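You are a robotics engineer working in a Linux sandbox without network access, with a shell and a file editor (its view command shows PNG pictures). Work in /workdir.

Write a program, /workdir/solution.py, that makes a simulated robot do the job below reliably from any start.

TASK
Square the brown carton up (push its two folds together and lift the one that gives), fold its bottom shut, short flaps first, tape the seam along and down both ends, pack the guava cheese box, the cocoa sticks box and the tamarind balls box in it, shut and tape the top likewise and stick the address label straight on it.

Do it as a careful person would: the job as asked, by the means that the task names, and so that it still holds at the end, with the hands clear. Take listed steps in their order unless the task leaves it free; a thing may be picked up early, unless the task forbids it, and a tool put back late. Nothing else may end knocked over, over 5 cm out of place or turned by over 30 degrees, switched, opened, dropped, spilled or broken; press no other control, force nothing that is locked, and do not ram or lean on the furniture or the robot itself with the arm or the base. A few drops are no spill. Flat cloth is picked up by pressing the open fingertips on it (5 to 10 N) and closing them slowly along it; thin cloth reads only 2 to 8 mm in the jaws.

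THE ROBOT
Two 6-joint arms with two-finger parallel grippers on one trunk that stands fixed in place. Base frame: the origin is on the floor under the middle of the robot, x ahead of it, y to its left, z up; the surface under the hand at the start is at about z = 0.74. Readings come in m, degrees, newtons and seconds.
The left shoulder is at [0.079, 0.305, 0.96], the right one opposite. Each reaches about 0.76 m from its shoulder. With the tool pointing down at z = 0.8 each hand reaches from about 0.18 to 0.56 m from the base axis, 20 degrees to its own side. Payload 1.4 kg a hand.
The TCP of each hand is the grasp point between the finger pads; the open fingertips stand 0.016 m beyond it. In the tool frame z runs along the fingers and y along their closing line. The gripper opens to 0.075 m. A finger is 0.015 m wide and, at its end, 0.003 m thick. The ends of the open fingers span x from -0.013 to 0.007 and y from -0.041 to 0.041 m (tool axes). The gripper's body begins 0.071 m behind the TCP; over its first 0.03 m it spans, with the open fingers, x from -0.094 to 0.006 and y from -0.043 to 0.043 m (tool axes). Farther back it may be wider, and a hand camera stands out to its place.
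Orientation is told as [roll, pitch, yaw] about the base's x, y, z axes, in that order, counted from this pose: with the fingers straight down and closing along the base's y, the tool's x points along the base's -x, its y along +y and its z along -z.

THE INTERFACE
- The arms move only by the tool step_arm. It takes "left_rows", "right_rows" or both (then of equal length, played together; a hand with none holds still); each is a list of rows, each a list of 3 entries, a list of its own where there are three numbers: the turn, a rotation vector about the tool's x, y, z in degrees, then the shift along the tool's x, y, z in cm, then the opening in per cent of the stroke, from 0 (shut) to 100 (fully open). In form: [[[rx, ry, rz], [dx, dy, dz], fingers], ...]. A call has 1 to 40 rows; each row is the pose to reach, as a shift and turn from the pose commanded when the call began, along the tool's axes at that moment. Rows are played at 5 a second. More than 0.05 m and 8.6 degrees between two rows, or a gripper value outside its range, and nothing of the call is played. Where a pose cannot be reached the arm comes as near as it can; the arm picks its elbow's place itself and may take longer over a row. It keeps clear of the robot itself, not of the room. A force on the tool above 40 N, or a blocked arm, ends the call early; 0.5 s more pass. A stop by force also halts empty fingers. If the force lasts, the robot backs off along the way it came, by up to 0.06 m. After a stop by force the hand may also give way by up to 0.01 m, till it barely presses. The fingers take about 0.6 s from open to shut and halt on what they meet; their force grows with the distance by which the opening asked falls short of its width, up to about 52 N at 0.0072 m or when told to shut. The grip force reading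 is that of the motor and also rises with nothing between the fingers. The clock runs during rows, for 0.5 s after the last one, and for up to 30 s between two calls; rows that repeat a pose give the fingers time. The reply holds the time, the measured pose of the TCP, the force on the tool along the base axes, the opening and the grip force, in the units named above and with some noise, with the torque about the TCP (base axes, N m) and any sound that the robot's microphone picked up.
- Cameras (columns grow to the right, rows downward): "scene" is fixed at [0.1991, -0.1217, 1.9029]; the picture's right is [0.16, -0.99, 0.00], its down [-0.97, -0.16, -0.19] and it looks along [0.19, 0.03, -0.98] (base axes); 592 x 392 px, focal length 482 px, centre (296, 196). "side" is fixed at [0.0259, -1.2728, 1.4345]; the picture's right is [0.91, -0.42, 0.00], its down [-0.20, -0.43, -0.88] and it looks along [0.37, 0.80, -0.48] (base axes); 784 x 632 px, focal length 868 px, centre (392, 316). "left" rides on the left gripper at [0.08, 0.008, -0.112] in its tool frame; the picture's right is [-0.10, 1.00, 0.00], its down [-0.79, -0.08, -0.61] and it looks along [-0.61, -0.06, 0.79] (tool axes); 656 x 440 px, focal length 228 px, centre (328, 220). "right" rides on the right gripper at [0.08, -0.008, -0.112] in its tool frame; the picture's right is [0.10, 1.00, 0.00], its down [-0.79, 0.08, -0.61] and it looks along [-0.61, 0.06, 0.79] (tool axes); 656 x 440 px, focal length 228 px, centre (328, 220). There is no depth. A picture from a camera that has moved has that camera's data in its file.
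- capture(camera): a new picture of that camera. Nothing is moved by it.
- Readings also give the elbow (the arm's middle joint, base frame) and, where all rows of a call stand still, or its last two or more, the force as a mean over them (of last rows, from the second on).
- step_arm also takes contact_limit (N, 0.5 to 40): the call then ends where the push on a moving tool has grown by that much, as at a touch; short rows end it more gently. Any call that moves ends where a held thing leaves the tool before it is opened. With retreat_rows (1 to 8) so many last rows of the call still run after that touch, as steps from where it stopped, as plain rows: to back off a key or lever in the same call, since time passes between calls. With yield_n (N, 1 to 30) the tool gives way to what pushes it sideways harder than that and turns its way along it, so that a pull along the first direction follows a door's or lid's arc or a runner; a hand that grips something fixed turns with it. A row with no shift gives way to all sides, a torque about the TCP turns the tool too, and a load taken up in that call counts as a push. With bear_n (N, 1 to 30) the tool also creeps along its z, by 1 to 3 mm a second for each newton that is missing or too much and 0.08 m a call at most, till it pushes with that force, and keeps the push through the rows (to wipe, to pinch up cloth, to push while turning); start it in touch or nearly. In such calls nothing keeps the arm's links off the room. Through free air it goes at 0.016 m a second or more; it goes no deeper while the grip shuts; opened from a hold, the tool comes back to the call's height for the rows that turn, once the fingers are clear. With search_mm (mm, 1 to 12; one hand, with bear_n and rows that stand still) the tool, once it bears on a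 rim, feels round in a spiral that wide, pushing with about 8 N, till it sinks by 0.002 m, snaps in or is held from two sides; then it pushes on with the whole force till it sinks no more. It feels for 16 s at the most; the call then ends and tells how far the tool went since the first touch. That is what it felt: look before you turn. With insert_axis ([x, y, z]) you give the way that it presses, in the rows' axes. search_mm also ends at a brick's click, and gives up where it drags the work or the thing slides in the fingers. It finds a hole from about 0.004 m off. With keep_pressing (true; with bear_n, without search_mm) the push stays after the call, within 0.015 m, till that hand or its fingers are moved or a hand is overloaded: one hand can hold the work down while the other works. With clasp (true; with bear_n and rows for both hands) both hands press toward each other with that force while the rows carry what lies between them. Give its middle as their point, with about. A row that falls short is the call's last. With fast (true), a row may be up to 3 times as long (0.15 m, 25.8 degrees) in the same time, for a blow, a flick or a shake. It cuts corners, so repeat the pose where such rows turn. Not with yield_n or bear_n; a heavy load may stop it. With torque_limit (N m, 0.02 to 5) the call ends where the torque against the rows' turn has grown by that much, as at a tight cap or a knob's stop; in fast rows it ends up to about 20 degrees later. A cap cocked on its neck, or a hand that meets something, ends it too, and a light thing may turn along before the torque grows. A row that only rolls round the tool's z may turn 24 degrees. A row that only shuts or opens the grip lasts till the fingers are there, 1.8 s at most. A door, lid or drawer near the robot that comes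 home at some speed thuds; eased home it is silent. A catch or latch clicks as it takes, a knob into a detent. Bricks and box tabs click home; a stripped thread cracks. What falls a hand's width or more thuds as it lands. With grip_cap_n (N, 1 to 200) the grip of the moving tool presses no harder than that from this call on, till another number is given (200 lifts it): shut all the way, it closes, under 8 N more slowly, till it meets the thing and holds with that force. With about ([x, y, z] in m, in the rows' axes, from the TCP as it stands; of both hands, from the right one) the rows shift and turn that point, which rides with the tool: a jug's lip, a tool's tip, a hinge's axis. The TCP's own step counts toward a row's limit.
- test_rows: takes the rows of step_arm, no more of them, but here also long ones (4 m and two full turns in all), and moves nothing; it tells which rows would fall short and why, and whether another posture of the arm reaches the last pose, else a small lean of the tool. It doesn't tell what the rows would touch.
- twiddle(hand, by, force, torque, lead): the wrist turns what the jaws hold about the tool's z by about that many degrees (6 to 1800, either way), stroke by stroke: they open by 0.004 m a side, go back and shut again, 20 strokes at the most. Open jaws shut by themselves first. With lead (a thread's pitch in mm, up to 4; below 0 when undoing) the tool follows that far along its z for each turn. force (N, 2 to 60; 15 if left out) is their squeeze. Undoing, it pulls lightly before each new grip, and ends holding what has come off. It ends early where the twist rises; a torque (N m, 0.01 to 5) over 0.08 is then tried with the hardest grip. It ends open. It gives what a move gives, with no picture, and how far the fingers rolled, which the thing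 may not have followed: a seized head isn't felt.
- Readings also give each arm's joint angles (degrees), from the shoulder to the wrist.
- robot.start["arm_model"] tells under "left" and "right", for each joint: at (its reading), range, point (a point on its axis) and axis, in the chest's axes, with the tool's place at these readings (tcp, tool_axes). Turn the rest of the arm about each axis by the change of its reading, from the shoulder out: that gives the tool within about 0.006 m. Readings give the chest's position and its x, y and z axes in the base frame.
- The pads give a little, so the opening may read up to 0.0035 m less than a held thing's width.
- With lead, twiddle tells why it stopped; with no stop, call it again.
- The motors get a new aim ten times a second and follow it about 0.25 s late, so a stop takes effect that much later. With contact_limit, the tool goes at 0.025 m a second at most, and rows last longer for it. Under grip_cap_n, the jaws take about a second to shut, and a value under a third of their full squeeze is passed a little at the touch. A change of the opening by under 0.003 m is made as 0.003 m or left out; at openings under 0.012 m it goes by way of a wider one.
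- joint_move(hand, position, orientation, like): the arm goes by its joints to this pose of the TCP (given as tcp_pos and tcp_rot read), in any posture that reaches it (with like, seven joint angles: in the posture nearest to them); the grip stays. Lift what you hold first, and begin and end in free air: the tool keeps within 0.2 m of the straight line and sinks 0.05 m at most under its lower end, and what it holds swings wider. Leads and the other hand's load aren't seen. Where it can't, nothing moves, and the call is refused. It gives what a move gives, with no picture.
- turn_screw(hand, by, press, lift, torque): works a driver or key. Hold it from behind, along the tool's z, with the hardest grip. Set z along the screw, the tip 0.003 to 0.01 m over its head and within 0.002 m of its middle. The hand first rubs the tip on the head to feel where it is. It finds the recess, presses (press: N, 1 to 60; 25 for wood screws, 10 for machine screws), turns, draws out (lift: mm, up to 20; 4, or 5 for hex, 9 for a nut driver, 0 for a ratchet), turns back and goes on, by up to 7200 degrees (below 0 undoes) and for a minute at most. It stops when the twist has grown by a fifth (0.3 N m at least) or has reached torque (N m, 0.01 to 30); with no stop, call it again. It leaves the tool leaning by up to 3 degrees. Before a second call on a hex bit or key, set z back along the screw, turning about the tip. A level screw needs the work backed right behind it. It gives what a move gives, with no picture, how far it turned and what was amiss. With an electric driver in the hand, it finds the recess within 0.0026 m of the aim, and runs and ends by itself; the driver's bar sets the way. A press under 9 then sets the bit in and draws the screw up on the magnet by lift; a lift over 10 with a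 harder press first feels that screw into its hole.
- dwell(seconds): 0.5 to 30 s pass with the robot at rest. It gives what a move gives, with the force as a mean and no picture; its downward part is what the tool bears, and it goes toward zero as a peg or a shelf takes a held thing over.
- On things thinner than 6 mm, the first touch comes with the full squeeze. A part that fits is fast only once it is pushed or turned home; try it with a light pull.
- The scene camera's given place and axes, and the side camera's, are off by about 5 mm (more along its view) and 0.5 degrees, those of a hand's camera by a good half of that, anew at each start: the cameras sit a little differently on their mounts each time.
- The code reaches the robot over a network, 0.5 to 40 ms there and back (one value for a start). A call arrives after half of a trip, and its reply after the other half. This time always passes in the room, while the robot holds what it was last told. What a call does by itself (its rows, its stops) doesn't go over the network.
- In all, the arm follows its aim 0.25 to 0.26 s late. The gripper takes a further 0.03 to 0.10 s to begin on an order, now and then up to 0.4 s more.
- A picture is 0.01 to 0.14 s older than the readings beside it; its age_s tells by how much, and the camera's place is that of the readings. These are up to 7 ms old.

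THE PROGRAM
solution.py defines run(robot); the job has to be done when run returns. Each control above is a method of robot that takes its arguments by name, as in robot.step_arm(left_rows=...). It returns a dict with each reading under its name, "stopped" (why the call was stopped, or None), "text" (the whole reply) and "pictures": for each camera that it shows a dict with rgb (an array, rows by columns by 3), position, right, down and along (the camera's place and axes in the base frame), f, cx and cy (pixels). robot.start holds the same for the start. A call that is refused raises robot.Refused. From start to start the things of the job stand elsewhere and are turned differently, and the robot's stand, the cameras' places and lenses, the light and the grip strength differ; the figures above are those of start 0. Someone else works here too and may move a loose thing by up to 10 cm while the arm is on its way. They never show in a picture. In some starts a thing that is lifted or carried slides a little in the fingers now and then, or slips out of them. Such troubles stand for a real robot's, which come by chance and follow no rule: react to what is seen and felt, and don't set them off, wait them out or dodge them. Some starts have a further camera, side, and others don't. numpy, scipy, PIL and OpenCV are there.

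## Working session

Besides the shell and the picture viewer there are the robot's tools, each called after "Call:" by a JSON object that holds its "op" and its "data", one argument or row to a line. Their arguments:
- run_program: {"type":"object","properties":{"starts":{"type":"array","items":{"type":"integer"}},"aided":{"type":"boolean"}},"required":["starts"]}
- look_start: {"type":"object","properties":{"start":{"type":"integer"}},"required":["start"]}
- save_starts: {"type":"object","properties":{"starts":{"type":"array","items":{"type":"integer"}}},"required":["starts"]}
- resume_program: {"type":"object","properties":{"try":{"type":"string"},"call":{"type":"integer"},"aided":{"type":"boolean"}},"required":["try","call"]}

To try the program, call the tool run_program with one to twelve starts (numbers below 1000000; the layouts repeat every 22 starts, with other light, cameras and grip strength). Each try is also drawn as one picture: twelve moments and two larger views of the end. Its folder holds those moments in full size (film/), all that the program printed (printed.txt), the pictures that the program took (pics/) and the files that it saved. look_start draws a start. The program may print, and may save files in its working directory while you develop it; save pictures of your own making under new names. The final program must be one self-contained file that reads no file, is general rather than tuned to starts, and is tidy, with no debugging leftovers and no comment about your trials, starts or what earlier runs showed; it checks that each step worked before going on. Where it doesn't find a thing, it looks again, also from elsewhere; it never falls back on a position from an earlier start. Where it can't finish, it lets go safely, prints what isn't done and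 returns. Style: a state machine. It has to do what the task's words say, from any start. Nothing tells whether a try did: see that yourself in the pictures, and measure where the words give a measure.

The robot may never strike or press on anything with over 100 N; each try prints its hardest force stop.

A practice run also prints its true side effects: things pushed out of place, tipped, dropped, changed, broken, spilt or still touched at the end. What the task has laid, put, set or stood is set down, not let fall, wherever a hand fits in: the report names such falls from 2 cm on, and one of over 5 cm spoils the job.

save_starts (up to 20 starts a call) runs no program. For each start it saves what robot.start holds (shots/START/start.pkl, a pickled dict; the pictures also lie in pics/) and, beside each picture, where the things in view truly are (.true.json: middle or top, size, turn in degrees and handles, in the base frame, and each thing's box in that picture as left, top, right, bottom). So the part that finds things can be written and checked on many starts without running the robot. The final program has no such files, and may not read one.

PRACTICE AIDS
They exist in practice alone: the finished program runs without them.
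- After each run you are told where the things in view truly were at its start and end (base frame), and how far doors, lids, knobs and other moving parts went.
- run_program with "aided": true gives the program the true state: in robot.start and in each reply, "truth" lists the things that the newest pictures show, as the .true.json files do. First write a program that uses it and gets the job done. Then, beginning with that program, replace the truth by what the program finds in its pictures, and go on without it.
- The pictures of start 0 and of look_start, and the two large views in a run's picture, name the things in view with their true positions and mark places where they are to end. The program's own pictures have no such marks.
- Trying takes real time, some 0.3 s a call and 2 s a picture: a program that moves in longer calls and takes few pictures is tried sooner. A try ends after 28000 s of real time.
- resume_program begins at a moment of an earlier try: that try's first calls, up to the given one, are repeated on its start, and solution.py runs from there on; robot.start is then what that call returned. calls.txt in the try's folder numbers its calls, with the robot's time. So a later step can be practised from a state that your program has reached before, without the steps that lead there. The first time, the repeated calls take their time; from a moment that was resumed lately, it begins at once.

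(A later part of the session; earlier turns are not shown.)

```bash
cd /workdir && cat parts/h_job.py
```

```text
# ------------------------------------------------------------------------------ the job

class Job(Skills):
    """The states of the job. Each looks at how things stand, and does what is left to do."""

    def __init__(self, robot):
        super().__init__(robot)
        self.bench = self.squaring_place = None
        self.turning_spot = self.zones = None
        self.packed = []

    def run(self, state=0):
        """Go through the states. One that fails is entered again, till its patience is used up."""
        setbacks = collections.Counter()
        while state < len(STATES) and setbacks[state] < PATIENCE:
            name, step = STATES[state]
            try:
                step(self)
                state += 1
            except Moved:
                setbacks[state] += 1
            except Trouble as trouble:
                print(f'While trying to {name}: {trouble}.')
                setbacks[state] += 3
                self.recover()
        self.recover()
        print('Not done: ' + '; '.join(name for name, _ in STATES[state:]) if STATES[state:] else 'Done.')

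    # -------------------------------------------------------------------------- getting ready

    def survey(self):
        """Find all things, and calibrate the arms and the cameras on them."""
        rig, world = self.rig, self.world
        self.park(*rig.arms)
        views = [rig.look(rig.scene)]
        world.find_table(views)
        for thing in world.things:
            world.locate(thing, views)
        for arm in rig.arms:
            for pose in self.survey_poses(arm):
                rig.travel(arm, pose)
                views.append(rig.look(arm))
            self.park(arm)
        fingers = [fingertip_term([view for view in views if view.owner is arm]) for arm in rig.arms]
        if self.carton.on_table or world.locate(self.carton, views):
            world.calibrate(views, [self.carton], (30, 20, 12, 8, 5), fingers)
        missing = [thing for thing in world.things if not world.locate(thing, views)]
        if missing or not world.locate_label(views):
            raise Trouble(f'the {(missing + [self.label])[0].name} is not to be seen')
        world.orient_flat_carton(views)
        world.calibrate(views, world.things + [self.label], (6, 4, 3, 2, 2), fingers)
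        world.find_table(views)
        for arm in rig.arms:
            arm.goal = arm.pose
        self.gun.home = self.gun.pose

    def survey_poses(self, arm, count=10):
        """Poses well above the table, in postures that differ as much as they can."""
        obstacles = self.world.obstacles(floor=TABLE + 0.08)
        sights = [self.carton, self.carton, self.gun if arm is self.right else self.world.feeder]
        targets = [thing.pose.p for thing in sights if thing.on_table] or [BEST_BENCH]
        poses = (viewpoint(RANDOM.choice(targets), aim(*RANDOM.uniform((-110, 15, -150), (110, 90, 150))),
                           RANDOM.uniform(0.25, 0.42)) for _ in range(4000))
        poses = list(itertools.islice((pose for pose in poses if self.rig.ease(arm, [pose], obstacles) > 25), 60))
        q = np.array([arm.joints(pose) for pose in [arm.goal] + poses])
        distances, chosen, tour = norm(q[:, None] - q), [0], [0]
        for _ in range(count):
            chosen.append(distances[chosen].min(0).argmax())
        while set(chosen) - set(tour):
            tour.append(min(set(chosen) - set(tour), key=lambda k: distances[tour[-1], k]))
        return [poses[k - 1] for k in tour[1:]]

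    def lay_out(self):
        """Choose where to square the carton and where to work on it, clear of what has to stay."""
        rig, world, carton = self.rig, self.world, self.carton
        standing = world.obstacles([carton, self.gun, *world.boxes], floor=TABLE - 0.1)
        box = lattice((-0.11, -0.135, 0), (0.11, 0.135, 0.15))
        outside = fold_grip(2).moved((0.02, 0, 0.004))
        swing = [outside, outside.backed(0.04), fold_grip(70), fold_grip(140)]

        def places(turns):
            options = itertools.product(grid(BEST_BENCH - (0.03, 0.04, 0), 0.07, 0.11, 0.01), turns)
            options = sorted(options, key=lambda option: norm(np.r_[option[0] - BEST_BENCH, option[1] / 400]))
            return (Pose(spot, rz(BENCH_YAW + turn)) for spot, turn in options)

        def room(place, points):
            return min(1000 * standing.gap(placed(place, points)) - 12, 1000 * world.depth_on_top(place.p) - 90)

        def squaring_ease(place):
            return least(lambda: room(place, lattice((-0.2, -0.125, 0), (0.25, 0.125, 0.07))),
                         lambda: rig.ease(self.left, [place @ FOLD_STOP], standing, 0),
                         lambda: rig.ease(self.right, [place @ pose for pose in swing], standing, 0),
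                         lambda: 1000 * world.depth_on_top(place @ outside.p) - 20,
                         lambda: self.plan_haul(Carton.made_up(place, Carton.FRONT), [None], [self.bench], standing)[1])

        self.bench = choose(places([0]), lambda place: room(place, box), 'find room to work')
        self.squaring_place = choose(places([-3, -7, -11, -15, -19]), squaring_ease, 'find room to square the carton')
        goal = self.flat_goal.p
        self.turning_spot = choose(
            by_distance(grid(goal, 0.14, 0.14, 0.02), goal),
            lambda spot: min(min(1000 * standing.gap(placed(pose, FLAT_SHEET)), 1000 * world.depth_on_top(pose.p) - 60)
                             for pose in self.sliding_path(spot)[1:]), 'turn the flat carton', 25)
        self.zones = [self.bench @ block((-0.2, -0.16, 0), (0.25, 0.4, 0.2)),
                      self.squaring_place @ block((-0.18, -0.15, 0), (0.28, 0.15, 0.2))]
        hand = self.right.balls(self.right.joints(self.squaring_place @ outside), 0)[12:]
        self.zones += [block(ball[:3] - ball[3] - 0.006, ball[:3] + ball[3] + 0.006) for ball in hand]

    @property
    def flat_goal(self):
        return self.squaring_place @ Pose((Carton.WIDTH / 2, 0, 0))

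    def sliding_path(self, spot):
        """The flat carton's poses on its way: to a spot, round on it, and on to its goal."""
        start, goal = self.carton.pose, self.flat_goal
        corners = [start, Pose(spot, start.R), Pose(spot, goal.R), goal]
        if norm(start.turn_to(goal)) < 10:
            corners = [start, goal]
        return [start] + [a.toward(b, share) for a, b in zip(corners, corners[1:]) for share in np.linspace(0.2, 1, 5)]

    def make_room(self):
        """Move the boxes and the tape gun out of the carton's way."""
        gun = self.gun
        zones = self.zones + [pose @ block((-0.21, -0.155, 0), (0.21, 0.155, 0.1))
                              for pose in self.sliding_path(self.turning_spot)[1:]]
        for box in sorted(self.world.boxes, key=lambda box: box.x[0]):
            if Solids(zones).gap(placed(box.pose, box.balls)) < -0.008:
                self.set_aside(box, zones)
        if Solids(zones).gap(placed(gun.pose, gun.balls)) < -0.005:
            self.move_gun(zones)

    def gun_ease(self, place):
        """How easily the tape gun can be taken up from a place."""
        pose = place @ Gun.GRIP
        return least(lambda: self.right.slack(pose), lambda: self.rig.ease(
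            self.right, [pose, pose.raised(HOVER)], self.world.obstacles(but=[self.gun]), Gun.jaws))

    def move_gun(self, zones):
        """Slide the gun to a free place; if it can be done, to one from which it can be taken up."""
        gun = self.gun
        places = self.free_places(gun, zones, grid(gun.x, 0.14, 0.2, 0.02), gun.x[2] + np.arange(0, 66, 5), 0.015, -0.04)
        places = sorted(places, key=lambda place: (self.gun_ease(place) < 9,
                                                   norm(np.r_[place.p - gun.pose.p, gun.pose.turn_to(place) / 600])))
        self.slide_gun(places)
        raise Moved('the tape gun has been slid aside')

    def slide_carton(self):
        """Slide and turn the flat carton, stroke by stroke, to where it is to be squared."""
        for _ in range(16):
            turn = self.carton.pose.turn_to(self.flat_goal)[2]
            spot, tolerance = (self.turning_spot, 0.04) if abs(turn) > 6 else (self.flat_goal.p, 0.012)
            if norm(self.carton.pose.p - spot) > tolerance:
                self.drag(spot)
            elif abs(turn) > 6:
                self.nudge(turn)
            else:
                return
        raise Trouble('the flat carton does not come to its place')

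    def drag(self, spot, height=0.009, load=6):
        """Drag the carton under two fingertips to a spot."""
        rig, carton, arm = self.rig, self.carton, self.right
        obstacles = self.world.obstacles(but=[carton])

        def way(shift):
            return [arm.upright(place + (shift, 0, height)) for place in (carton.pose.p, spot)]

        shift = choose((0, -0.03, -0.06, -0.09), lambda shift: rig.ease(arm, way(shift), obstacles), 'drag the carton')
        self.park(self.left)
        self.approach(carton, {arm: way(shift)[0].raised(HOVER)}, FULL_OPENING)
        first, last = way(shift)
        self.close_in({arm: [first.raised(0.015), first]}, 0.03)
        rig.shove(arm, last, load)
        rig.move(arm, last, last.raised(HOVER))
        carton.x[:2] = spot[:2]
        self.find(carton, arm)

    def nudge(self, turn):
        """Turn the flat carton by a part of an angle, pushing at its edge next to a corner."""
        rig, carton = self.rig, self.carton
        obstacles, standing = (self.world.obstacles([carton], floor) for floor in (TABLE - 0.01, TABLE - 0.1))

        def stroke(arm, point, inward, angle):
            pivot = Pose(np.cross(UP, inward) * 0.11 ** 2 / np.cross(point, inward)[2])
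            places = [carton.pose @ pivot.turned(rz(share * angle)) @ pivot.inverse() for share in np.linspace(0, 1, 5)]
            tips = [places[0] @ (point - 0.028 * inward)] + [place @ (point - 0.002 * inward) for place in places]
            return places, [arm.upright(tip + 0.002 * UP) for tip in tips]

        def ease(option):
            places, way = stroke(*option)
            return min(rig.ease(option[0], way + [way[0].raised(HOVER), way[-1].raised(HOVER)], obstacles, 0),
                       1000 * self.world.depth_on_top(places[-1].p) - 50,
                       *[1000 * standing.gap(placed(place, FLAT_SHEET)) for place in places[1:]])

        sense = np.sign(turn)
        pushes = [(arm, end * np.array(point), end * np.array(inward)) for arm in rig.arms[::-1] for end in (1, -1)
                  for point, inward in (((0.145, -0.122 * sense, 0), (0, sense, 0)), ((0.177, 0.095 * sense, 0), (-1, 0, 0)))]
        pushes.sort(key=lambda push: norm(stroke(*push, 20 * sense)[0][-1].p - self.turning_spot))
        option = choose([(*push, sense * min(abs(turn), most)) for most in (35, 20, 10) for push in pushes],
                        ease, 'turn the flat carton', 12)
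        arm = option[0]
        self.park(rig.other(arm))
        self.approach(carton, {arm: stroke(*option)[1][0].raised(HOVER)}, 0)
        places, way = stroke(*option)
        self.close_in({arm: [way[0].raised(0.012)] + way})
        rig.move(arm, way[-1].raised(HOVER))
        carton.put(places[-1])
        self.find(carton, arm)

    # -------------------------------------------------------------------------- the carton

    def square(self):
        """Open the carton, and bend it as far past square as it then springs back."""
        for height in (0.0035, 0.0015, 0.0055, 0) * 2:
            if self.carton.corner > 84.5:
                return
            self.push_folds(height)
            self.measure_corner()
        raise Trouble('the carton does not stay square')

    def push_folds(self, height, bend=145):
        """Push the two folds together, lift the one that gives and swing it over to an angle.

        The flat carton gives only to a push between its two layers, at this height over the table.
        """
        rig, carton, left, right = self.rig, self.carton, self.left, self.right
        start, inset = carton.corner, 0.008 * (carton.corner > 55)

        def fold(corner):
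            return carton.base @ fold_grip(corner).moved((-inset, 0, height))

        def pushed(corner):
            push, down = (np.interp(corner, FOLD_FORCES[0], forces) for forces in FOLD_FORCES[1:])
            return {left: stop.pressing(0.9 * push * outward - 6 * UP),
                    right: fold(corner).pressing(-push * outward - down * UP)}

        def swing(first, last, arms=rig.arms):
            rig.move_together({arm: [pushed(corner)[arm] for corner in np.linspace(first, last, 8)] for arm in arms}, 0.04)
            return norm(left.pose @ TIP - right.pose @ TIP)

        self.approach(carton, {left: (carton.base @ FOLD_STOP).raised(0.05), right: fold(start).backed(0.05)}, 0)
        stop, outward = carton.base @ FOLD_STOP, carton.base.R[:, 0]
        self.touch_down(left, stop)
        if start < 6:
            height += self.touch_down(right, fold(2).moved(0.014 * outward - height * UP))
            rig.move(right, fold(2).moved(0.014 * outward), fold(2), speed=0.03)
            if swing(2, 2) - swing(2, 45) < 0.012:
                swing(45, 2)
                rig.move_together({left: [stop, stop.backed(0.05)], right: [fold(2), fold(2).backed(0.05)]})
                return
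            start = 45
        else:
            self.close_in({right: [fold(start).backed(0.015), fold(start)]})
        swing(start, 94)
        rig.move(left, stop, stop.backed(0.02))
        carton.shear(94)
        self.park(left)
        swing(94, bend, [right])
        rig.move(right, *[fold(corner).pressing(-down * UP) for corner, down in np.linspace((bend, 4), (92, 0), 6)],
                 fold(88).backed(0.06), speed=0.06)
        carton.shear(88)

    def measure_corner(self):
        """See at what angle the walls of the lying carton have come to rest."""
        rig, carton = self.rig, self.carton
        for arm in rig.arms:
            self.face(arm, carton.base.p + 0.07 * UP)
        evidence = self.world.evidence(carton, [rig.look(owner) for owner in (rig.scene, *rig.arms)])

        def fits(corner):
            carton.shear(corner)
            return agreement(evidence, carton.pose @ inner_points(carton, 300)[None]).mean()

        carton.shear(max(range(2, 110, 3), key=fits))
        self.world.fit_shape(self.find(carton, *rig.arms))

    def carry(self, beds, places):
        """Carry the carton by a flap to one of these places, to lie on one of these walls or to stand."""
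        rig, carton = self.rig, self.carton
        plan = self.plan_haul(carton, beds, places)[0]
        if not plan:
            raise Trouble('there is no way to carry the carton')
        place, lift, haul = plan
        arm, after, body = haul.arm, haul.pinch.carton.at(place), carton.middle.inverse() @ haul.start
        helper = rig.other(arm)
        self.park(helper)
        self.approach(carton, {arm: haul.way_in()[0]}, Pinch.JAWS)
< truncated lines 287-343 >
...on.put(places(*arc)[-1])
        self.look_over()

    def stand_up(self):
        carton = self.carton
        if carton.bed == carton.FRONT and self.plan_haul(carton, [None], [self.bench])[1] < 2:
            self.push_into_reach()
            raise Moved('the carton has been pushed into reach')
        if carton.bed is not None:
            self.tumble(None)
        self.centre()

    def lay_on_end(self):
        if self.carton.bed is None:
            self.tumble(Carton.LEFT, Carton.RIGHT)

    # -------------------------------------------------------------------------- the flaps

    def fold_flaps(self):
        """Fold the short flaps in, and the long ones over them till they hold them down."""
        self.centre()
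        self.fold_short_flaps()
        self.fold_long_flaps()
        self.look_over()

    def fold_short_flaps(self):
        """Push both short flaps in at once, and lay the right hand's slanted edge across both."""
        rig, carton, left, right = self.rig, self.carton, self.left, self.right

        def push(arm, angle):
            flap = carton.flap(1 - arm.side, angle)
            axes = carton.pose.R @ (aim(10, 36) if arm is left else aim(180, 52, 180))
            pose = tip_at(flap @ (-0.006, 0, 0.052), axes)
            return pose.pressing(np.interp(angle, (0, 10, 100), (0, 2, 4.5)) * flap.R[:, 0])

        self.approach(carton, {arm: push(arm, -35) for arm in rig.arms}, 0)
        self.close_in({arm: [push(arm, angle) for angle in (-15, 0, 10, 24)] for arm in rig.arms}, 0.015)
        rig.move_together({arm: [push(arm, angle) for angle in np.linspace(32, 94 - 4 * arm.side, 8)] for arm in rig.arms}, 0.04)
        across = tip_at(carton.rim @ (-0.05, -0.021, 0.001), right.goal.R)
        rig.move(right, right.goal.raised(0.04), across.raised(0.06), across.raised(0.04), across.pressing(-4 * UP, SLANT), speed=0.07)
        rig.move_together({left: [push(left, 70)], right: [across.pressing(-9 * UP, (TIP + SLANT) / 2)]}, 0.04)
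        rig.move(left, left.goal.backed(0.07))
        carton.upper[::2] = 88

    def fold_long_flaps(self):
        """Fold the long flaps flat, and let them spring back.

        A push slides the carton unless the other hand holds it. So the left hand takes the far flap
        by its end and turns it halfway, the right pushes the near one down, and the left opens
        and bears down on both.
        """
        rig, carton, left, right = self.rig, self.carton, self.left, self.right
        obstacles = self.world.obstacles(but=[carton])

        def hold(dip, angle, roll=None, jaws=carton.CARD):
            axes = carton.flap(carton.BACK, angle if roll is None else roll).R @ rx(270 - dip) @ rz(90)
            return tip_at(carton.flap(carton.BACK, angle) @ (-0.002, -0.078, 0.047), axes, FINGER_EDGE + (0, jaws / 2, 0))

        def bearing(angle, *rest):
            pose, (force, lever) = hold(dip, angle, *rest), (np.interp(angle, CREASE[0], row) for row in CREASE[1:])
            return pose.pressing(-force * UP, pose.inverse() @ carton.flap(carton.BACK, 90) @ (0, -0.07, lever))

        def push(azimuth, angle):
            flap = carton.flap(carton.FRONT, angle)
            pose = tip_at(flap @ (-0.005, 0.015, 0.056), carton.pose.R @ aim(azimuth, 55), (0.004, 0, 0.016))
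            return pose.pressing(np.interp(angle, (0, 10, 90), (0, 2, 9)) * flap.R[:, 0])

        dip = choose((25, 32, 18, 38), lambda dip: rig.ease(left, [hold(dip, 0), hold(dip, 48), hold(dip, 90, 0, FLAP_JAWS)],
                                                            obstacles, FLAP_JAWS), 'take the far flap')
        azimuth = choose((150, 135, 165, 120), lambda azimuth: rig.ease(right, [push(azimuth, -30), push(azimuth, 90)],
                                                                        obstacles, 0), 'push the near flap')
        rig.travel(left, hold(dip, 0).backed(0.055), FLAP_JAWS)
        self.find(carton, left)
        self.close_in({left: [hold(dip, 0).backed(0.04), hold(dip, 0)]})
        self.pinch(left)
        rig.move(left, *map(bearing, np.linspace(0, 40, 8)), speed=0.04)
        rig.move(right, right.goal.raised(0.02), right.goal.raised(0.1))
        rig.move(left, bearing(48), speed=0.04)
        carton.upper[carton.BACK] = 48
        rig.travel(right, push(azimuth, -30))
        self.close_in({right: [push(azimuth, angle) for angle in np.linspace(-15, 92, 10)]}, 0.04)
        left.jaws = carton.CARD
        rig.move(left, bearing(52, 48, FLAP_JAWS / 2), bearing(58, 40, FLAP_JAWS), speed=0.02, jaws=FLAP_JAWS)
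        rig.move(left, *[bearing(angle, roll, FLAP_JAWS) for angle, roll in np.linspace((64, 32), (92, 0), 4)], speed=0.04)
        rig.move_together({left: [hold(dip, angle, 0, FLAP_JAWS) for angle in (75, 60, 45)],
                           right: [push(azimuth, angle).raised(0) for angle in (75, 60, 45)]}, 0.04)
        rig.move_together({arm: [arm.goal.backed(0.04).raised(0.03)] for arm in rig.arms})
        carton.upper[1::2] = 43

    # -------------------------------------------------------------------------- the tape

    def tape(self):
        """Tape the seam in one strip: up the right wall, along the top and down the left wall."""
        rig, carton, left, right = self.rig, self.carton, self.left, self.right
        if self.gun_ease(self.gun.pose) < 3:
            self.move_gun(self.zones[:1])
        self.take(right, self.gun, Gun.GRIP)
        rig.move(right, right.goal.raised(HOVER))
        strip = Strip(rig, carton)

        def flatten(height):
            return tip_at(carton.rim @ (-0.07, 0, height), carton.pose.R @ aim(0, 32), FINGER_EDGE)

        rig.travel(right, strip.gun_at(strip.UP_WALL[0] + (0.05, 0, 0)))
        self.approach(carton, {left: flatten(0.06).backed(0.07)}, 0.07)
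        self.close_in({left: [flatten(0.065), flatten(0.04)]})
        rig.move(left, flatten(0.025).pressing(-8 * UP), flatten(0.002).pressing(-21 * UP), speed=0.04, jaws=0.03)
        rig.move(right, strip.gun_at(strip.UP_WALL[0] + (0.015, 0, 0)))
        strip.roll(strip.UP_WALL, 3)
        strip.round_corner(strip.UP_WALL, strip.FIRST_HALF)
        strip.roll(strip.FIRST_HALF, 6)
        rig.move(left, flatten(0.002), flatten(0.04))
        carton.upper[:] = 90
        self.park(left)
        strip.roll(strip.SECOND_HALF, 6)
        strip.round_corner(strip.SECOND_HALF, strip.DOWN_WALL)
        self.brace(left, map(strip.gun_at, strip.DOWN_WALL))
        strip.roll(strip.DOWN_WALL, 3)
        rig.move(right, strip.gun_at(strip.DOWN_WALL[1] - (0.015, 0, 0)))
        self.unbrace(left)
        strip.cut()

    def put_gun_down(self):
        if self.right.load:
            self.put_down(self.right, self.gun.pose)
            self.find(self.gun, self.right)

    def put_gun_back(self):
        gun = self.gun
        self.put_gun_down()
        if norm(gun.pose.p - gun.home.p) > 0.025 or norm(gun.pose.turn_to(gun.home)) > 12:
            self.slide_gun([gun.home.toward(gun.pose, share) for share in (0, 0.1, 0.2)])
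            raise Moved('the tape gun has been slid back')

    # -------------------------------------------------------------------------- the boxes

    def packing_grip(self, box, place, obstacles):
        """The grip by which the right hand can take a box from a place to pack it; and its ease."""
        return best_of(map(box.end_grip, (0, 180)), lambda grip: self.rig.ease(
            self.right, [place @ grip, (place @ grip).raised(HOVER)], obstacles, box.jaws))

    def set_aside(self, box, zones):
        """Move a box to a free place; if it can be done, to one from which it can be packed."""
        standing = self.carton if self.carton.bed is None else Carton.made_up(self.bench, None)
        obstacles = self.world.obstacles([box, self.carton], also=[standing])
        spots = by_distance(grid((0.35, 0.0), 0.2, 0.46, 0.02), HANDOVER)
        places = list(self.free_places(box, zones, spots, range(-90, 270, 30)))
        handy = (place for place in places if self.packing_grip(box, place, obstacles)[1] >= 8)
        self.carry_box(box, itertools.islice(handy, 300), places)

    def pack(self):
        """Put the handiest box in the carton: the first two at its ends, the third between them."""
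        rig, world, carton, arm = self.rig, self.world, self.carton, self.right
        end = (1, -1, 0)[len(self.packed)]
        grips = {box: self.packing_grip(box, box.pose, world.obstacles([box])) for box in world.boxes if box not in self.packed}
        box = min(grips, key=lambda box: (grips[box][1] < 2) * norm(box.pose.p - HANDOVER))
        grip, ease = grips[box]

        def way(last_lean):
            near, far = 0.036 * end, (0.0805 - box.size[1] / 2) * end
            return [tip_at(carton.rim @ (x, -0.034, z), carton.pose.R @ ry(-6 * end) @ aim(90, 90 - lean))
                    for x, z, lean in ((near, 0.125, 12), (near, 0.1, 10), (near, -0.007, 5), (far, -0.04, last_lean),
                                       (far, -0.06, last_lean))]

        if ease < 2:
            self.set_aside(box, carton.bulk())
            raise Moved(f'the {box.name} has been brought within reach')
        self.park(self.left)
        self.take(arm, box, grip, BOX_GRIP)
        rig.move(arm, arm.goal.raised(HOVER))
        lean = choose((0, 3, 6), lambda lean: min(map(arm.slack, way(lean))), 'reach into the carton', 3)
        self.approach(carton, {arm: way(lean)[0]}, 0)
        poses = way(lean)
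        self.close_in({arm: poses[1:]})
        arm.load = None
        rig.grip(arm, box.size[1] + 0.01)
        rig.move(arm, *poses[-2::-1])
        self.packed.append(box)

    # -------------------------------------------------------------------------- the label

    def take_label(self):
        """Pinch the label's free end and peel it off; first drag the carton aside if it is in the way."""
        rig, world, carton, label, arm = self.rig, self.world, self.carton, self.label, self.left

        def way_in(tilt, grip):
            pose = label.pose @ label.stance @ label.tipped(tilt, -0.015) @ grip
            return [pose.backed(0.04), pose.backed(0.03), pose]

        def ease(option):
            (shift, tilt), slant, roll = option
            moved, grip = carton.at(carton.pose @ Pose((shift, 0, 0))), label.grip(slant, roll)
            obstacles = world.obstacles([label, carton], also=[moved])
            return least(lambda: rig.ease(arm, way_in(tilt, grip), obstacles, label.jaws),
                         lambda: rig.ease(arm, [moved.rim @ LABEL_PLACE @ LABEL_LAYING @ grip], obstacles, 0.015),
                         lambda: 1000 * world.obstacles([carton], TABLE - 0.1).gap(placed(moved.pose, moved.balls)))

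        plans = sorted(itertools.product((0, 0.05, 0.1, 0.14), (18, 26, 34, 42)), key=lambda plan: plan[1] + 80 * plan[0])
        self.park(self.right)
        self.face(arm, label.pose @ label.stance.p, distances=(0.22, 0.28))
        if not world.locate_label(self.find(world.feeder, arm)):
            raise Trouble('the label is not on its feeder')
        (shift, tilt), slant, roll = choose(itertools.product(plans, (0, 10, -10, 20, -20, 30), (-90, 90)),
                                            ease, 'take the label', 4)
        if shift:
            self.drag(carton.pose @ (shift + 0.01, 0, 0), carton.rim.p[2] - TABLE, 9)
            raise Moved('the carton has been dragged aside')
        grip = label.grip(slant, roll)
        ready, *way = way_in(tilt, grip)
        self.approach(world.feeder, {arm: ready}, label.jaws)
        self.close_in({arm: way}, 0.03)
        rig.grip(arm, 0)
        rig.move(arm, way[-1].backed(0.03).raised(0.03), way[-1].backed(0.04).raised(0.07), speed=0.04)
        if arm.opening < label.thinnest:
            raise Trouble('the left hand missed the label')
        arm.load, arm.grip, label.on_table = label, grip, False

    def stick_label(self):
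        """Lay the label's far end on the carton, hold it there, let go and press it down all over."""
        rig, carton, label, left, right = self.rig, self.carton, self.label, self.left, self.right

        def press(x, y):
            pose = right.upright(carton.rim @ LABEL_PLACE @ (x, y, 0))
            return [pose.raised(0.012), pose.raised(-0.002).pressing(-8 * UP)]

        laying = LABEL_PLACE @ LABEL_LAYING @ left.grip
        self.approach(carton, {left: (carton.rim @ laying).raised(0.04), right: press(0.03, 0)[0].raised(HOVER)}, 0)
        pose = carton.rim @ laying
        self.close_in({left: [pose.raised(0.025), pose]}, 0.03)
        self.close_in({right: press(0.03, 0)}, 0.03)
        left.load = None
        rig.grip(left, 0.015)
        rig.move(left, pose.backed(0.04), pose.backed(0.07).raised(0.02), speed=0.04)
        self.park(left)
        for spot in itertools.product((0.03, 0, -0.03), (0, 0.02, -0.02)):
            rig.move(right, right.goal.raised(0.015), *press(*spot), speed=0.04)
        rig.move(right, right.goal.raised(HOVER))

    def look_over(self):
        for arm in self.rig.arms:
            self.face(arm, self.carton.rim.p)
        self.world.fit_shape(self.find(self.carton, *self.rig.arms))


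PATIENCE = 12
BEST_BENCH = np.array([0.425, -0.11, TABLE])
BENCH_YAW = -90
SLANT = np.array([-0.094, 0, -0.05])
FINGER_EDGE = np.array([0.007, 0, 0.016])
FLAP_JAWS = 0.04
CREASE = ((0, 10, 48, 90), (0, 1.5, 7.5, 10.5), (0.07, 0.07, 0.037, 0.047))
LABEL_PLACE = Pose((0, -0.035, Carton.CARD / 2))
LABEL_LAYING = Label.tipped(21, 0.035)
HANDOVER = np.array([0.33, 0.09, TABLE])
FLAT_SHEET = lattice((-0.178, -0.122, 0), (0.178, 0.122, 0))
FOLD_STOP = tip_at((-Carton.LENGTH / 2 - 0.007, 0, 0.0015), aim(0, 55, -90))
FOLD_FORCES = ((2, 15, 30, 45, 65, 94, 115, 140), (15, 15, 12, 8, 6, 3.5, 0.5, 0), (0, 1, 2, 3, 5, 10, 9, 6))


def fold_grip(corner):
    """The pose that pushes at the free fold, in the frame of the wall on the table."""
    c, s = cos_sin(corner)
    return tip_at((Carton.LENGTH / 2 + Carton.WIDTH * c, 0, Carton.WIDTH * s - 0.0034), aim(180, 45, 90))


STATES = [('survey the table', Job.survey),
          ('lay out the work', Job.lay_out),
          ('make room', Job.make_room),
          ('slide the flat carton into reach', Job.slide_carton),
          ('square the carton up', Job.square),
          ('stand it on its top', Job.stand_up),
          ('fold the bottom shut', Job.fold_flaps),
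          ('tape the bottom', Job.tape),
          ('put the tape gun down', Job.put_gun_down),
          ('lay the carton on its end', Job.lay_on_end),
          ('stand it on its bottom', Job.stand_up),
          ('pack the first box', Job.pack),
          ('pack the second box', Job.pack),
          ('pack the third box', Job.pack),
          ('fold the top shut', Job.fold_flaps),
          ('tape the top', Job.tape),
          ('put the tape gun back', Job.put_gun_back),
          ('take the label', Job.take_label),
          ('stick the label on', Job.stick_label)]


def run(robot):
    Job(robot).run()
```

```bash
cd /workdir && sed -n 285,346p parts/h_job.py
```

```text
        self.park(helper)
        self.approach(carton, {arm: haul.way_in()[0]}, Pinch.JAWS)
        haul.start = carton.middle @ body
        ready, taken = haul.way_in()[1:]
        if haul.pinch.by_end:
            self.brace(helper, [ready, taken])
            taken = taken.pressing(3 * unit(taken.p - ready.p))
        self.close_in({arm: [ready, taken]})
        self.pinch(arm)
        self.unbrace(helper)
        rig.move(arm, *[frame @ haul.pinch.pose for frame in haul.flight(after.middle, lift)])
        down, clear = haul.way_out(after.middle)
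        rig.move(arm, down, speed=0.04)
        carton.x, carton.bed = after.x, after.bed
        if haul.pinch.by_end:
            self.brace(helper, [down, clear])
        rig.grip(arm, 0.014 if haul.pinch.by_end else Pinch.JAWS)
        rig.move(arm, clear)
        self.unbrace(helper)
        if carton.bed is None:
            carton.name_sides(BENCH_YAW)
        self.look_over()

    def centre(self):
        """Set the standing carton on the bench, unless it stands there."""
        carton, bench = self.carton, self.bench
        if norm(carton.pose.p - bench.p) > 0.012 or norm(carton.pose.turn_to(bench)) > 3:
            self.carry([None], [bench, bench.turned(rz(180))])

    def tumble(self, *beds):
        """Give the carton a quarter turn, on to one of these walls or to stand."""
        turns = sorted(range(0, 360, 15), key=lambda turn: abs(nearest(turn, 0)))
        self.carry(beds, [self.bench @ Pose((0, -back, 0), rz(turn)) for back in (0, 0.03, 0.06) for turn in turns])

    def push_into_reach(self):
        """Push the lying carton away along an arc, till a hand has room to take its upper flap."""
        rig, carton, arm = self.rig, self.carton, self.right
        obstacles = self.world.obstacles([carton], TABLE - 0.1)

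        def places(length, radius):
            pivot = Pose((radius, 0, 0))
            return [carton.pose @ pivot.turned(rz(-math.degrees(arc / radius))) @ pivot.inverse()
                    for arc in np.linspace(0, length, 5)]

        def way(length, radius):
            fingers = tip_at((-0.1 ** 2 / radius, -0.135, 0.132), aim(90, 88))
            return [carton.pose @ fingers.moved((0, -0.02, 0))] + [place @ fingers for place in places(length, radius)]

        def ease(arc):
            return least(lambda: min(1000 * obstacles.gap(placed(place, carton.balls)) for place in places(*arc)[2:]) - 5,
                         lambda: rig.ease(arm, way(*arc), obstacles),
                         lambda: self.plan_haul(carton.at(places(*arc)[-2]), [None], [self.bench])[1])

        arc = choose(itertools.product((0.02, 0.035, 0.05, 0.07, 0.1), (0.2, 0.13, 0.4, 2)), ease, 'get at the carton', 5)
        self.park(self.left)
        self.approach(carton, {arm: way(*arc)[0].raised(0.035)}, FULL_OPENING)
        poses = way(*arc)
        self.close_in({arm: poses + [poses[-2].raised(0.03)]})
        carton.put(places(*arc)[-1])
        self.look_over()

    def stand_up(self):
```

```bash
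cd /workdir && cat parts/g_skills.py
```

```text
# ------------------------------------------------------------------------------ skills

HOVER = 0.07
BOX_GRIP = 16
BRACE_JAWS = 0.02


class Skills:
    """Looking at things, picking them up and putting them down."""

    def __init__(self, robot):
        self.world = World()
        self.rig = Rig(robot, self.world)
        self.left, self.right = self.rig.arms
        self.carton, self.gun, self.label = self.world.carton, self.world.gun, self.world.label

    def park(self, *arms):
        for arm in arms:
            self.rig.travel(arm, arm.tool(np.array([35.0 * arm.side, 0, 80, 40, 0, 0])), FULL_OPENING)

    def recover(self):
        """Stop pressing, put down what is held and draw the hands back, as far as each of that goes."""
        for step, arm in itertools.product((self.withdraw, self.put_back, self.park), self.rig.arms):
            try:
                step(arm)
            except Trouble as trouble:
                print(f'While drawing the {arm.name} hand back: {trouble}.')

    def withdraw(self, arm):
        """Take a hand a little way off what it touches or pinches."""
        rig, obstacles = self.rig, self.world.obstacles()
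        if arm.load and arm.opening < arm.load.thinnest:
            arm.load.put(Pose(arm.pose.p, arm.load.pose.R))
            arm.load.on_table, arm.load = True, None
        if rig.room(arm, arm.joints(arm.pose), obstacles) < 0.015:
            pose = arm.pose
            rig.move(arm, pose)
            if not arm.load and arm.opening > arm.jaws + 0.001:
                rig.grip(arm, min(arm.opening + 0.015, FULL_OPENING))
            ways = [pose.backed(back).raised(up) for back, up in ((0.04, 0.01), (0.03, 0.03), (0, 0.05), (0.02, 0.15))]
            rig.move(arm, best_of(ways, lambda way: rig.ease(arm, [way], obstacles))[0] or ways[0], speed=0.05)

    def put_back(self, arm):
        if arm.load and arm.load is not self.label:
            self.put_down(arm, arm.load.pose)

    def face(self, arm, target, dips=(60, 45, 75), distances=(0.3, 0.36, 0.25, 0.45)):
        """Bring a hand to where its camera has a point in plain view."""
        obstacles, other = self.world.obstacles(), self.rig.other(arm)
        beside = other.balls(other.joints(other.goal))
        options = (viewpoint(target, aim(arm.bearing(target) + arm.side * swing, dip), distance)
                   for distance in distances for dip in dips for swing in (-25, 0, -45, 20))
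        pose = choose(options, lambda pose: min(self.rig.ease(arm, [pose], obstacles, FULL_OPENING),
                                                1000 * ball_gap(arm.balls(arm.joints(pose)), beside)),
                      'get a look', 15)
        self.rig.travel(arm, pose, FULL_OPENING)

    def find(self, thing, *arms):
        """Find a thing with the scene camera and these hands' cameras, or else from elsewhere."""
        rig = self.rig
        views = [rig.look(owner) for owner in (rig.scene, *arms)]
        if self.world.locate(thing, views):
            return views
        for arm in rig.arms:
            if not arm.load:
                self.park(arm)
        views = [rig.look(rig.scene)]
        for arm in rig.arms:
            if not arm.load:
                self.face(arm, thing.pose.p, distances=(0.36, 0.45, 0.6))
                views.append(rig.look(arm))
                self.park(arm)
        if not self.world.locate(thing, views):
            raise Trouble(f'the {thing.name} is not to be seen')
        return views

    def approach(self, thing, poses, jaws):
        """Bring hands to poses that were planned for a thing, and see that it is still there."""
        planned = thing.pose
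        jaws = jaws if isinstance(jaws, dict) else dict.fromkeys(poses, jaws)
        for arm, pose in poses.items():
            self.rig.travel(arm, pose, jaws[arm])
        self.find(thing, *poses)
        if norm(thing.pose.p - planned.p) > 0.015 or norm(planned.turn_to(thing.pose)) > 8:
            thing.home = thing.pose
            raise Moved(f'the {thing.name} has moved')
        for arm, pose in poses.items():
            self.rig.travel(arm, pose, jaws[arm])

    def close_in(self, ways, speed=0.05):
        """Go to the first pose of each hand's way, settle there and go on slowly."""
        self.rig.move_together({arm: way[:1] for arm, way in ways.items()})
        self.rig.settle(*ways)
        self.rig.move_together({arm: way[1:] for arm, way in ways.items()}, speed)

    def touch_down(self, arm, pose):
        """Set the fingertips down on what lies under a pose; gives how much higher that is."""
        self.close_in({arm: [pose.raised(0.014), pose.raised(-0.003).pressing(-3 * UP)]}, 0.03)
        return (arm.pose @ TIP - pose @ TIP)[2]

    def take(self, arm, thing, grip, force=200):
        """Grasp a thing from above; grip is the tool's pose in the thing's frame."""
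        self.approach(thing, {arm: (thing.pose @ grip).raised(HOVER)}, thing.jaws)
        pose = thing.pose @ grip
        self.close_in({arm: [pose.raised(0.04), pose]})
        self.rig.grip(arm, 0, force)
        if arm.opening < thing.thinnest:
            raise Trouble(f'the {arm.name} hand missed the {thing.name}')
        arm.load, arm.grip, thing.on_table = thing, grip, False

    def pinch(self, arm):
        self.rig.grip(arm, 0)
        if arm.opening < 0.001:
            raise Trouble(f'the {arm.name} hand missed the flap')

    def plan_brace(self, arm, carton, other_poses, enough=22):
        """A pose on the carton's shut upper side, clear of where the other hand has to go; and its ease."""
        rig, other, roof = self.rig, self.rig.other(arm), carton.roof
        obstacles = self.world.obstacles([self.carton], also=[carton])
        beside = np.vstack([other.balls(other.joints(pose)) for pose in other_poses])

        def ease(pose):
            return least(lambda: rig.ease(arm, [pose.raised(0.012)], obstacles, BRACE_JAWS) - 8,
                         lambda: 1000 * min(ball_gap(arm.balls(arm.joints(pose.raised(height)), BRACE_JAWS), beside)
                                            for height in (0, 0.02)))

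        return best_of((tip_at(roof @ (arm.side * x, y, 0), aim(arm.side * azimuth, dip, arm.side * roll))
                        for y in (0, -0.03, 0.03) for x in (-0.01, -0.04, 0.04) for roll in (-40, -20, -60, 45)
                        for azimuth in range(-30, -106, -15) for dip in (56, 62, 48, 40)), ease, enough)

    def brace(self, arm, other_poses):
        """Hold the carton down."""
        rig, pose = self.rig, self.plan_brace(arm, self.carton, other_poses)[0]
        if not pose:
            raise Trouble('there is no way to hold the carton down')
        rig.travel(arm, pose.raised(0.02), BRACE_JAWS)
        rig.move(arm, pose, pose.pressing(-15 * UP), speed=0.05)

    def unbrace(self, arm):
        if arm.goal.wrench.any():
            self.rig.move(arm, arm.goal.raised(0), arm.goal.raised(0.02))
            self.park(arm)

    def release(self, arm):
        """Let go of the thing held, which stands on something, and rise from it."""
        thing = arm.load
        thing.put(arm.goal @ arm.grip.inverse())
        arm.load, thing.on_table = None, True
        self.rig.grip(arm, thing.jaws)
        self.rig.move(arm, arm.goal.raised(HOVER))

    def put_down(self, arm, place):
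        pose = place @ arm.grip
        self.rig.travel(arm, pose.raised(0.03))
        self.close_in({arm: [pose.raised(0.015), pose.raised(-0.001)]}, 0.03)
        self.release(arm)

    def carry_box(self, box, good_places, other_places):
        """Move a box to the first of the places that one of the hands can bring it to."""
        rig, obstacles, jaws = self.rig, self.world.obstacles(but=[box]), box.jaws

        def ease(arm, pose):
            return rig.ease(arm, [pose, pose.raised(HOVER)], obstacles, jaws)

        holds = [(arm, box.grip(turn, lean, cant), box.grip(turn, lean, 0, cant))
                 for cant in (0, 10, -10, 20, -20) for lean in (0, 15, -15, 30, 45)
                 for turn in (0, 180) for arm in rig.arms]
        holds = [(*hold, ease(hold[0], box.pose @ hold[1])) for hold in holds]
        holds = sorted((hold for hold in holds if hold[3] > 0), key=lambda hold: -min(hold[3], 8))[:10]

        def plan(places):
            return best_of(itertools.product(places, holds), lambda way: min(way[1][3], ease(way[1][0], way[0] @ way[1][2])),
                           min([8] + [hold[3] for hold in holds[:1]]))[0]

        way = plan(good_places) or plan(other_places)
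        if not way:
            raise Trouble(f'there is no way to move the {box.name}')
        place, (arm, grip, seated, _) = way
        self.park(rig.other(arm))
        self.take(arm, box, grip, BOX_GRIP)
        rig.move(arm, arm.goal.raised(0.03))
        arm.grip = seated
        self.put_down(arm, place)
        self.find(box, arm)

    def free_places(self, thing, zones, spots, yaws, margin=0.035, depth=0.025):
        """Poses of a thing on the table that are clear of some zones and of the other things."""
        others = [other.bulk() for other in self.world.things + [self.label] if other.on_table and other is not thing]
        others, zones = Solids(np.concatenate([[self.world.leaflet]] + others)), Solids(zones)
        for spot, yaw in itertools.product(spots, yaws):
            place = Pose(spot, rz(yaw))
            balls = placed(place, thing.balls)
            if zones.gap(balls) > 0 and others.gap(balls) > margin and self.world.depth_on_top(balls[:, :3]).min() > depth:
                yield place

    def slide_gun(self, places):
        """Slide the tape gun by its handle to the first of the places that the hand can follow."""
        rig, gun, arm = self.rig, self.gun, self.right
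        obstacles = self.world.obstacles(but=[gun])

        def ease(option):
            place, grip = option
            return rig.ease(arm, [(pose @ grip).raised(height) for pose in (place, gun.pose)
                                  for height in (0, HOVER)], obstacles, Gun.jaws)

        place, grip = choose(itertools.product(places, gun.SLIDING_GRIPS), ease, 'move the tape gun')
        self.take(arm, gun, grip)
        rig.move(arm, *[gun.pose.toward(place, share) @ grip for share in np.linspace(0.2, 1, 5)], speed=0.06)
        rig.settle(arm)
        self.release(arm)
        self.find(gun, arm)

    def plan_haul(self, carton, beds, places, obstacles=None):
        """A way to carry the carton to one of these places and on to one of these beds; and its ease."""
        obstacles, hauls = obstacles or self.world.obstacles(but=[self.carton]), []
        for bed in beds:
            after, laying = carton.tumbled(bed), carton.bed is None and bed is not None
            holds = ([(end, -end * slant) for end in (1, -1) for slant in (132, 134, 130)] if laying else
                     itertools.product((0, -0.3, 0.3, -0.6, 0.6), sorted(range(-66, 67, 11), key=abs)))
            for (offset, slant), k, side in itertools.product(holds, (carton.FRONT, carton.BACK), (1, -1)):
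                pinch, start = Pinch(after, k, offset, slant, side), carton.middle.turned(rx(180 * laying))
                hauls += [Haul(self.rig, obstacles, arm, pinch, start, tilt) for arm in self.rig.arms
                          for tilt in ((13, 17, 21) if carton.bed == carton.FRONT else (0,))]
        hauls = sorted((haul for haul in hauls if haul.ease > 0), key=lambda haul: haul.tilt / 2 - min(haul.ease, 12))

        @functools.cache
        def sequel(after, place):
            return math.inf if after.bed is None else self.plan_haul(after.at(place), [None], places[:24])[1]

        def support(haul, place):
            after = haul.pinch.carton.at(place)
            return self.plan_brace(self.rig.other(haul.arm), after, haul.way_out(after.middle), 8)[1] if haul.pinch.by_end else math.inf

        def ease(plan):
            place, lift, haul = plan
            return least(lambda: haul.ease, lambda: haul.ease_to(place @ haul.pinch.carton.stance(), lift),
                         lambda: sequel(haul.pinch.carton, place), lambda: support(haul, place))

        return best_of(itertools.product(places, (0.025, 0.06), hauls[:80]), ease, min([8] + [haul.ease for haul in hauls[:1]]))


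class Pinch:
    """A hold on one of the carton's upper flaps, by its edge or by its end, in the carton's frame."""

    JAWS, DEPTH = 0.045, 0.019

    def __init__(self, carton, k, offset, slant, side):
        flap, width = carton.middle.inverse() @ carton.flap(k, carton.upper[k]), carton.wall(k)[1]
        axes, touched = rx(180 + slant) @ rz(90 * side), [3 * k + 1]
        self.by_end = abs(slant) > 90
        if self.by_end:
            tip, self.out = (0, offset * (width - self.DEPTH), 0.043), offset * axes[1]
            touched.append(3 * ((k - offset) % 4) + 1)
        else:
            tip, self.out = (0, offset * width, carton.FLAP - self.DEPTH), UP / axes[2, 2]
        self.pose = flap @ tip_at(tip, axes)
        self.carton, self.blocks = carton, carton.stance().inverse() @ carton.shape()
        self.untouched = np.delete(self.blocks, touched, 0)

    def room(self, pose):
        """The gap between the carton and the open hand at a pose."""
        finger = FINGER + (0, self.JAWS / 2, 0, 0)
        return min(Solids(self.untouched).gap(placed(pose, np.vstack([finger, finger * (1, -1, 1, 1)]))),
                   Solids(self.blocks).gap(placed(pose, np.vstack([PALM, STALK]))))


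class Haul:
    """A plan to take the carton by a pinch. The jaws may come tilted: it follows them as it rises."""

    def __init__(self, rig, obstacles, arm, pinch, start, tilt):
        self.rig, self.obstacles, self.arm, self.pinch = rig, obstacles, arm, pinch
        self.start, self.tilt = start, tilt
        self.ease = least(lambda: rig.ease(arm, self.way_in()[::-2], obstacles, Pinch.JAWS),
                          lambda: 3000 * pinch.room(pinch.pose))

    def taken(self):
        tool = (self.start @ self.pinch.pose).backed(0.008)
        return Pose(tool.p, rotation(self.tilt * np.cross(UP, tool.R[:, 2]))) @ Pose(-tool.p) @ self.start

    def way_in(self):
        pose = self.taken() @ self.pinch.pose
        return [pose @ Pose(self.pinch.out * distance) for distance in (0.038, 0.03, 0)]

    def way_out(self, end):
        return [end @ self.pinch.pose @ Pose(self.pinch.out * distance) for distance in (0, 0.038)]

    def flight(self, end, lift):
        """The carton's frames in the air, with its lowest corner at a height above the table."""
        frames = [self.taken().toward(end, share) for share in np.linspace(0, 1, 9)]
        return [frame.raised(TABLE + lift - (frame @ self.pinch.blocks)[..., 2].min()) for frame in frames]

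    def ease_to(self, end, lift):
        margin = self.rig.ease(self.arm, self.way_out(end), self.obstacles, Pinch.JAWS)
        last = self.arm.joints(self.way_in()[-1])
        for frame in self.flight(end, lift) if margin > 0 else []:
            pose = frame @ self.pinch.pose
            q, carton = self.arm.joints(pose), self.pinch.carton
            margin = least(lambda: min(margin, 45 - np.abs(q - last).max()),
                           lambda: self.rig.ease(self.arm, [pose], self.obstacles, 0),
                           lambda: 1000 * Solids(frame @ self.pinch.blocks).gap(self.arm.balls(q)[:16]),
                           lambda: 1000 * self.obstacles.gap(placed(frame @ carton.stance().inverse(), carton.balls)))
            last = q
        return margin


class Strip:
    """A strip of tape in the laying. The gun's places are the roller's x and z from the rim, and its pitch."""

    END, TOP = Carton.LENGTH / 2 + Carton.CARD + Gun.RADIUS, Carton.CARD / 2 + Gun.RADIUS
    UP_WALL = np.array([(END, -0.052, 103), (END, -0.005, 103)])
    FIRST_HALF = np.array([(0.1, TOP, 92), (0.009, TOP, 75)])
    SECOND_HALF = np.array([(0.009, TOP, 75), (-0.1, TOP, 20)])
    DOWN_WALL = np.array([(-END, -0.006, 17), (-END, -0.046, 20)])
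    PUSH, STEP = 5.5, 0.008

    def __init__(self, rig, carton):
        self.rig, self.carton, self.arm = rig, carton, rig.right
        self.offset = np.zeros(3)

    def normal(self, place):
        return self.carton.pose.R @ (UP if place[1] > 0 else (np.sign(place[0]), 0, 0))

    def gun_at(self, place, push=0):
        """The tool pose that has the gun at a place, pushing its roller against the card."""
        (x, z, pitch), rim = place, self.carton.rim
        pose = tip_at(rim @ (x, 0, z) + self.offset, rim.R @ rx(90) @ rz(-pitch), Gun.ROLLER) @ self.arm.grip
        return pose.pressing(-push * self.normal(place), self.arm.grip.inverse() @ Gun.ROLLER)

    def feel(self, place):
        """The roller bears on the card here: note how far from its aim that is."""
        roller, normal = self.arm.grip.inverse() @ Gun.ROLLER, self.normal(place)
        self.offset += normal * (normal @ (self.arm.pose @ roller - self.arm.goal @ roller))

    def roll(self, stretch, rips):
        """Roll along a stretch, on which the tape is heard to rip off its roll so many times."""
        rig, arm = self.rig, self.arm
        places = np.linspace(*stretch, math.ceil(norm((stretch[1] - stretch[0])[:2]) / self.STEP) + 1)
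        rig.heard.clear()
        for push in (self.PUSH, 1.4 * self.PUSH):
            rig.move(arm, self.gun_at(places[0]), self.gun_at(places[0], push), speed=0.04)
            self.feel(places[0])
            for place in places:
                rig.move(arm, self.gun_at(place, push))
            self.feel(places[-1])
            rig.move(arm, self.gun_at(places[-1]))
            if rig.heard.count('rip') >= rips:
                break
        if rig.heard.count('rip') < rips - 1 or 'snap' in rig.heard:
            raise Trouble('the tape did not take')

    def round_corner(self, last, coming):
        wall, top = sorted((last[1], coming[0]), key=lambda place: place[1])
        out, up = (0.014 * np.sign(wall[0]), 0, 0), (0, 0.012, 0)
        way = [wall + out, (wall[0], *top[1:]) + np.add(out, up), top + up]
        self.rig.move(self.arm, *map(self.gun_at, way[::1 if wall[0] > 0 else -1]), speed=0.06)

    def cut(self):
        """Tip the gun toward its blade and draw it off the wall till the tape snaps."""
        self.rig.move(self.arm, self.gun_at((-self.END - 0.03, -0.04, 52)), self.gun_at((-self.END - 0.1, 0.06, 70)))
        if 'snap' not in self.rig.heard:
            raise Trouble('the tape was not cut')


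def viewpoint(target, axes, distance):
    """The tool pose with these axes whose camera sees a point above the fingertips."""
    return Pose(target - axes @ (CAMERA + distance * unit((-0.27, 0, 1))), axes)


def by_distance(spots, point):
    return spots[np.argsort(norm(spots - point))]
```

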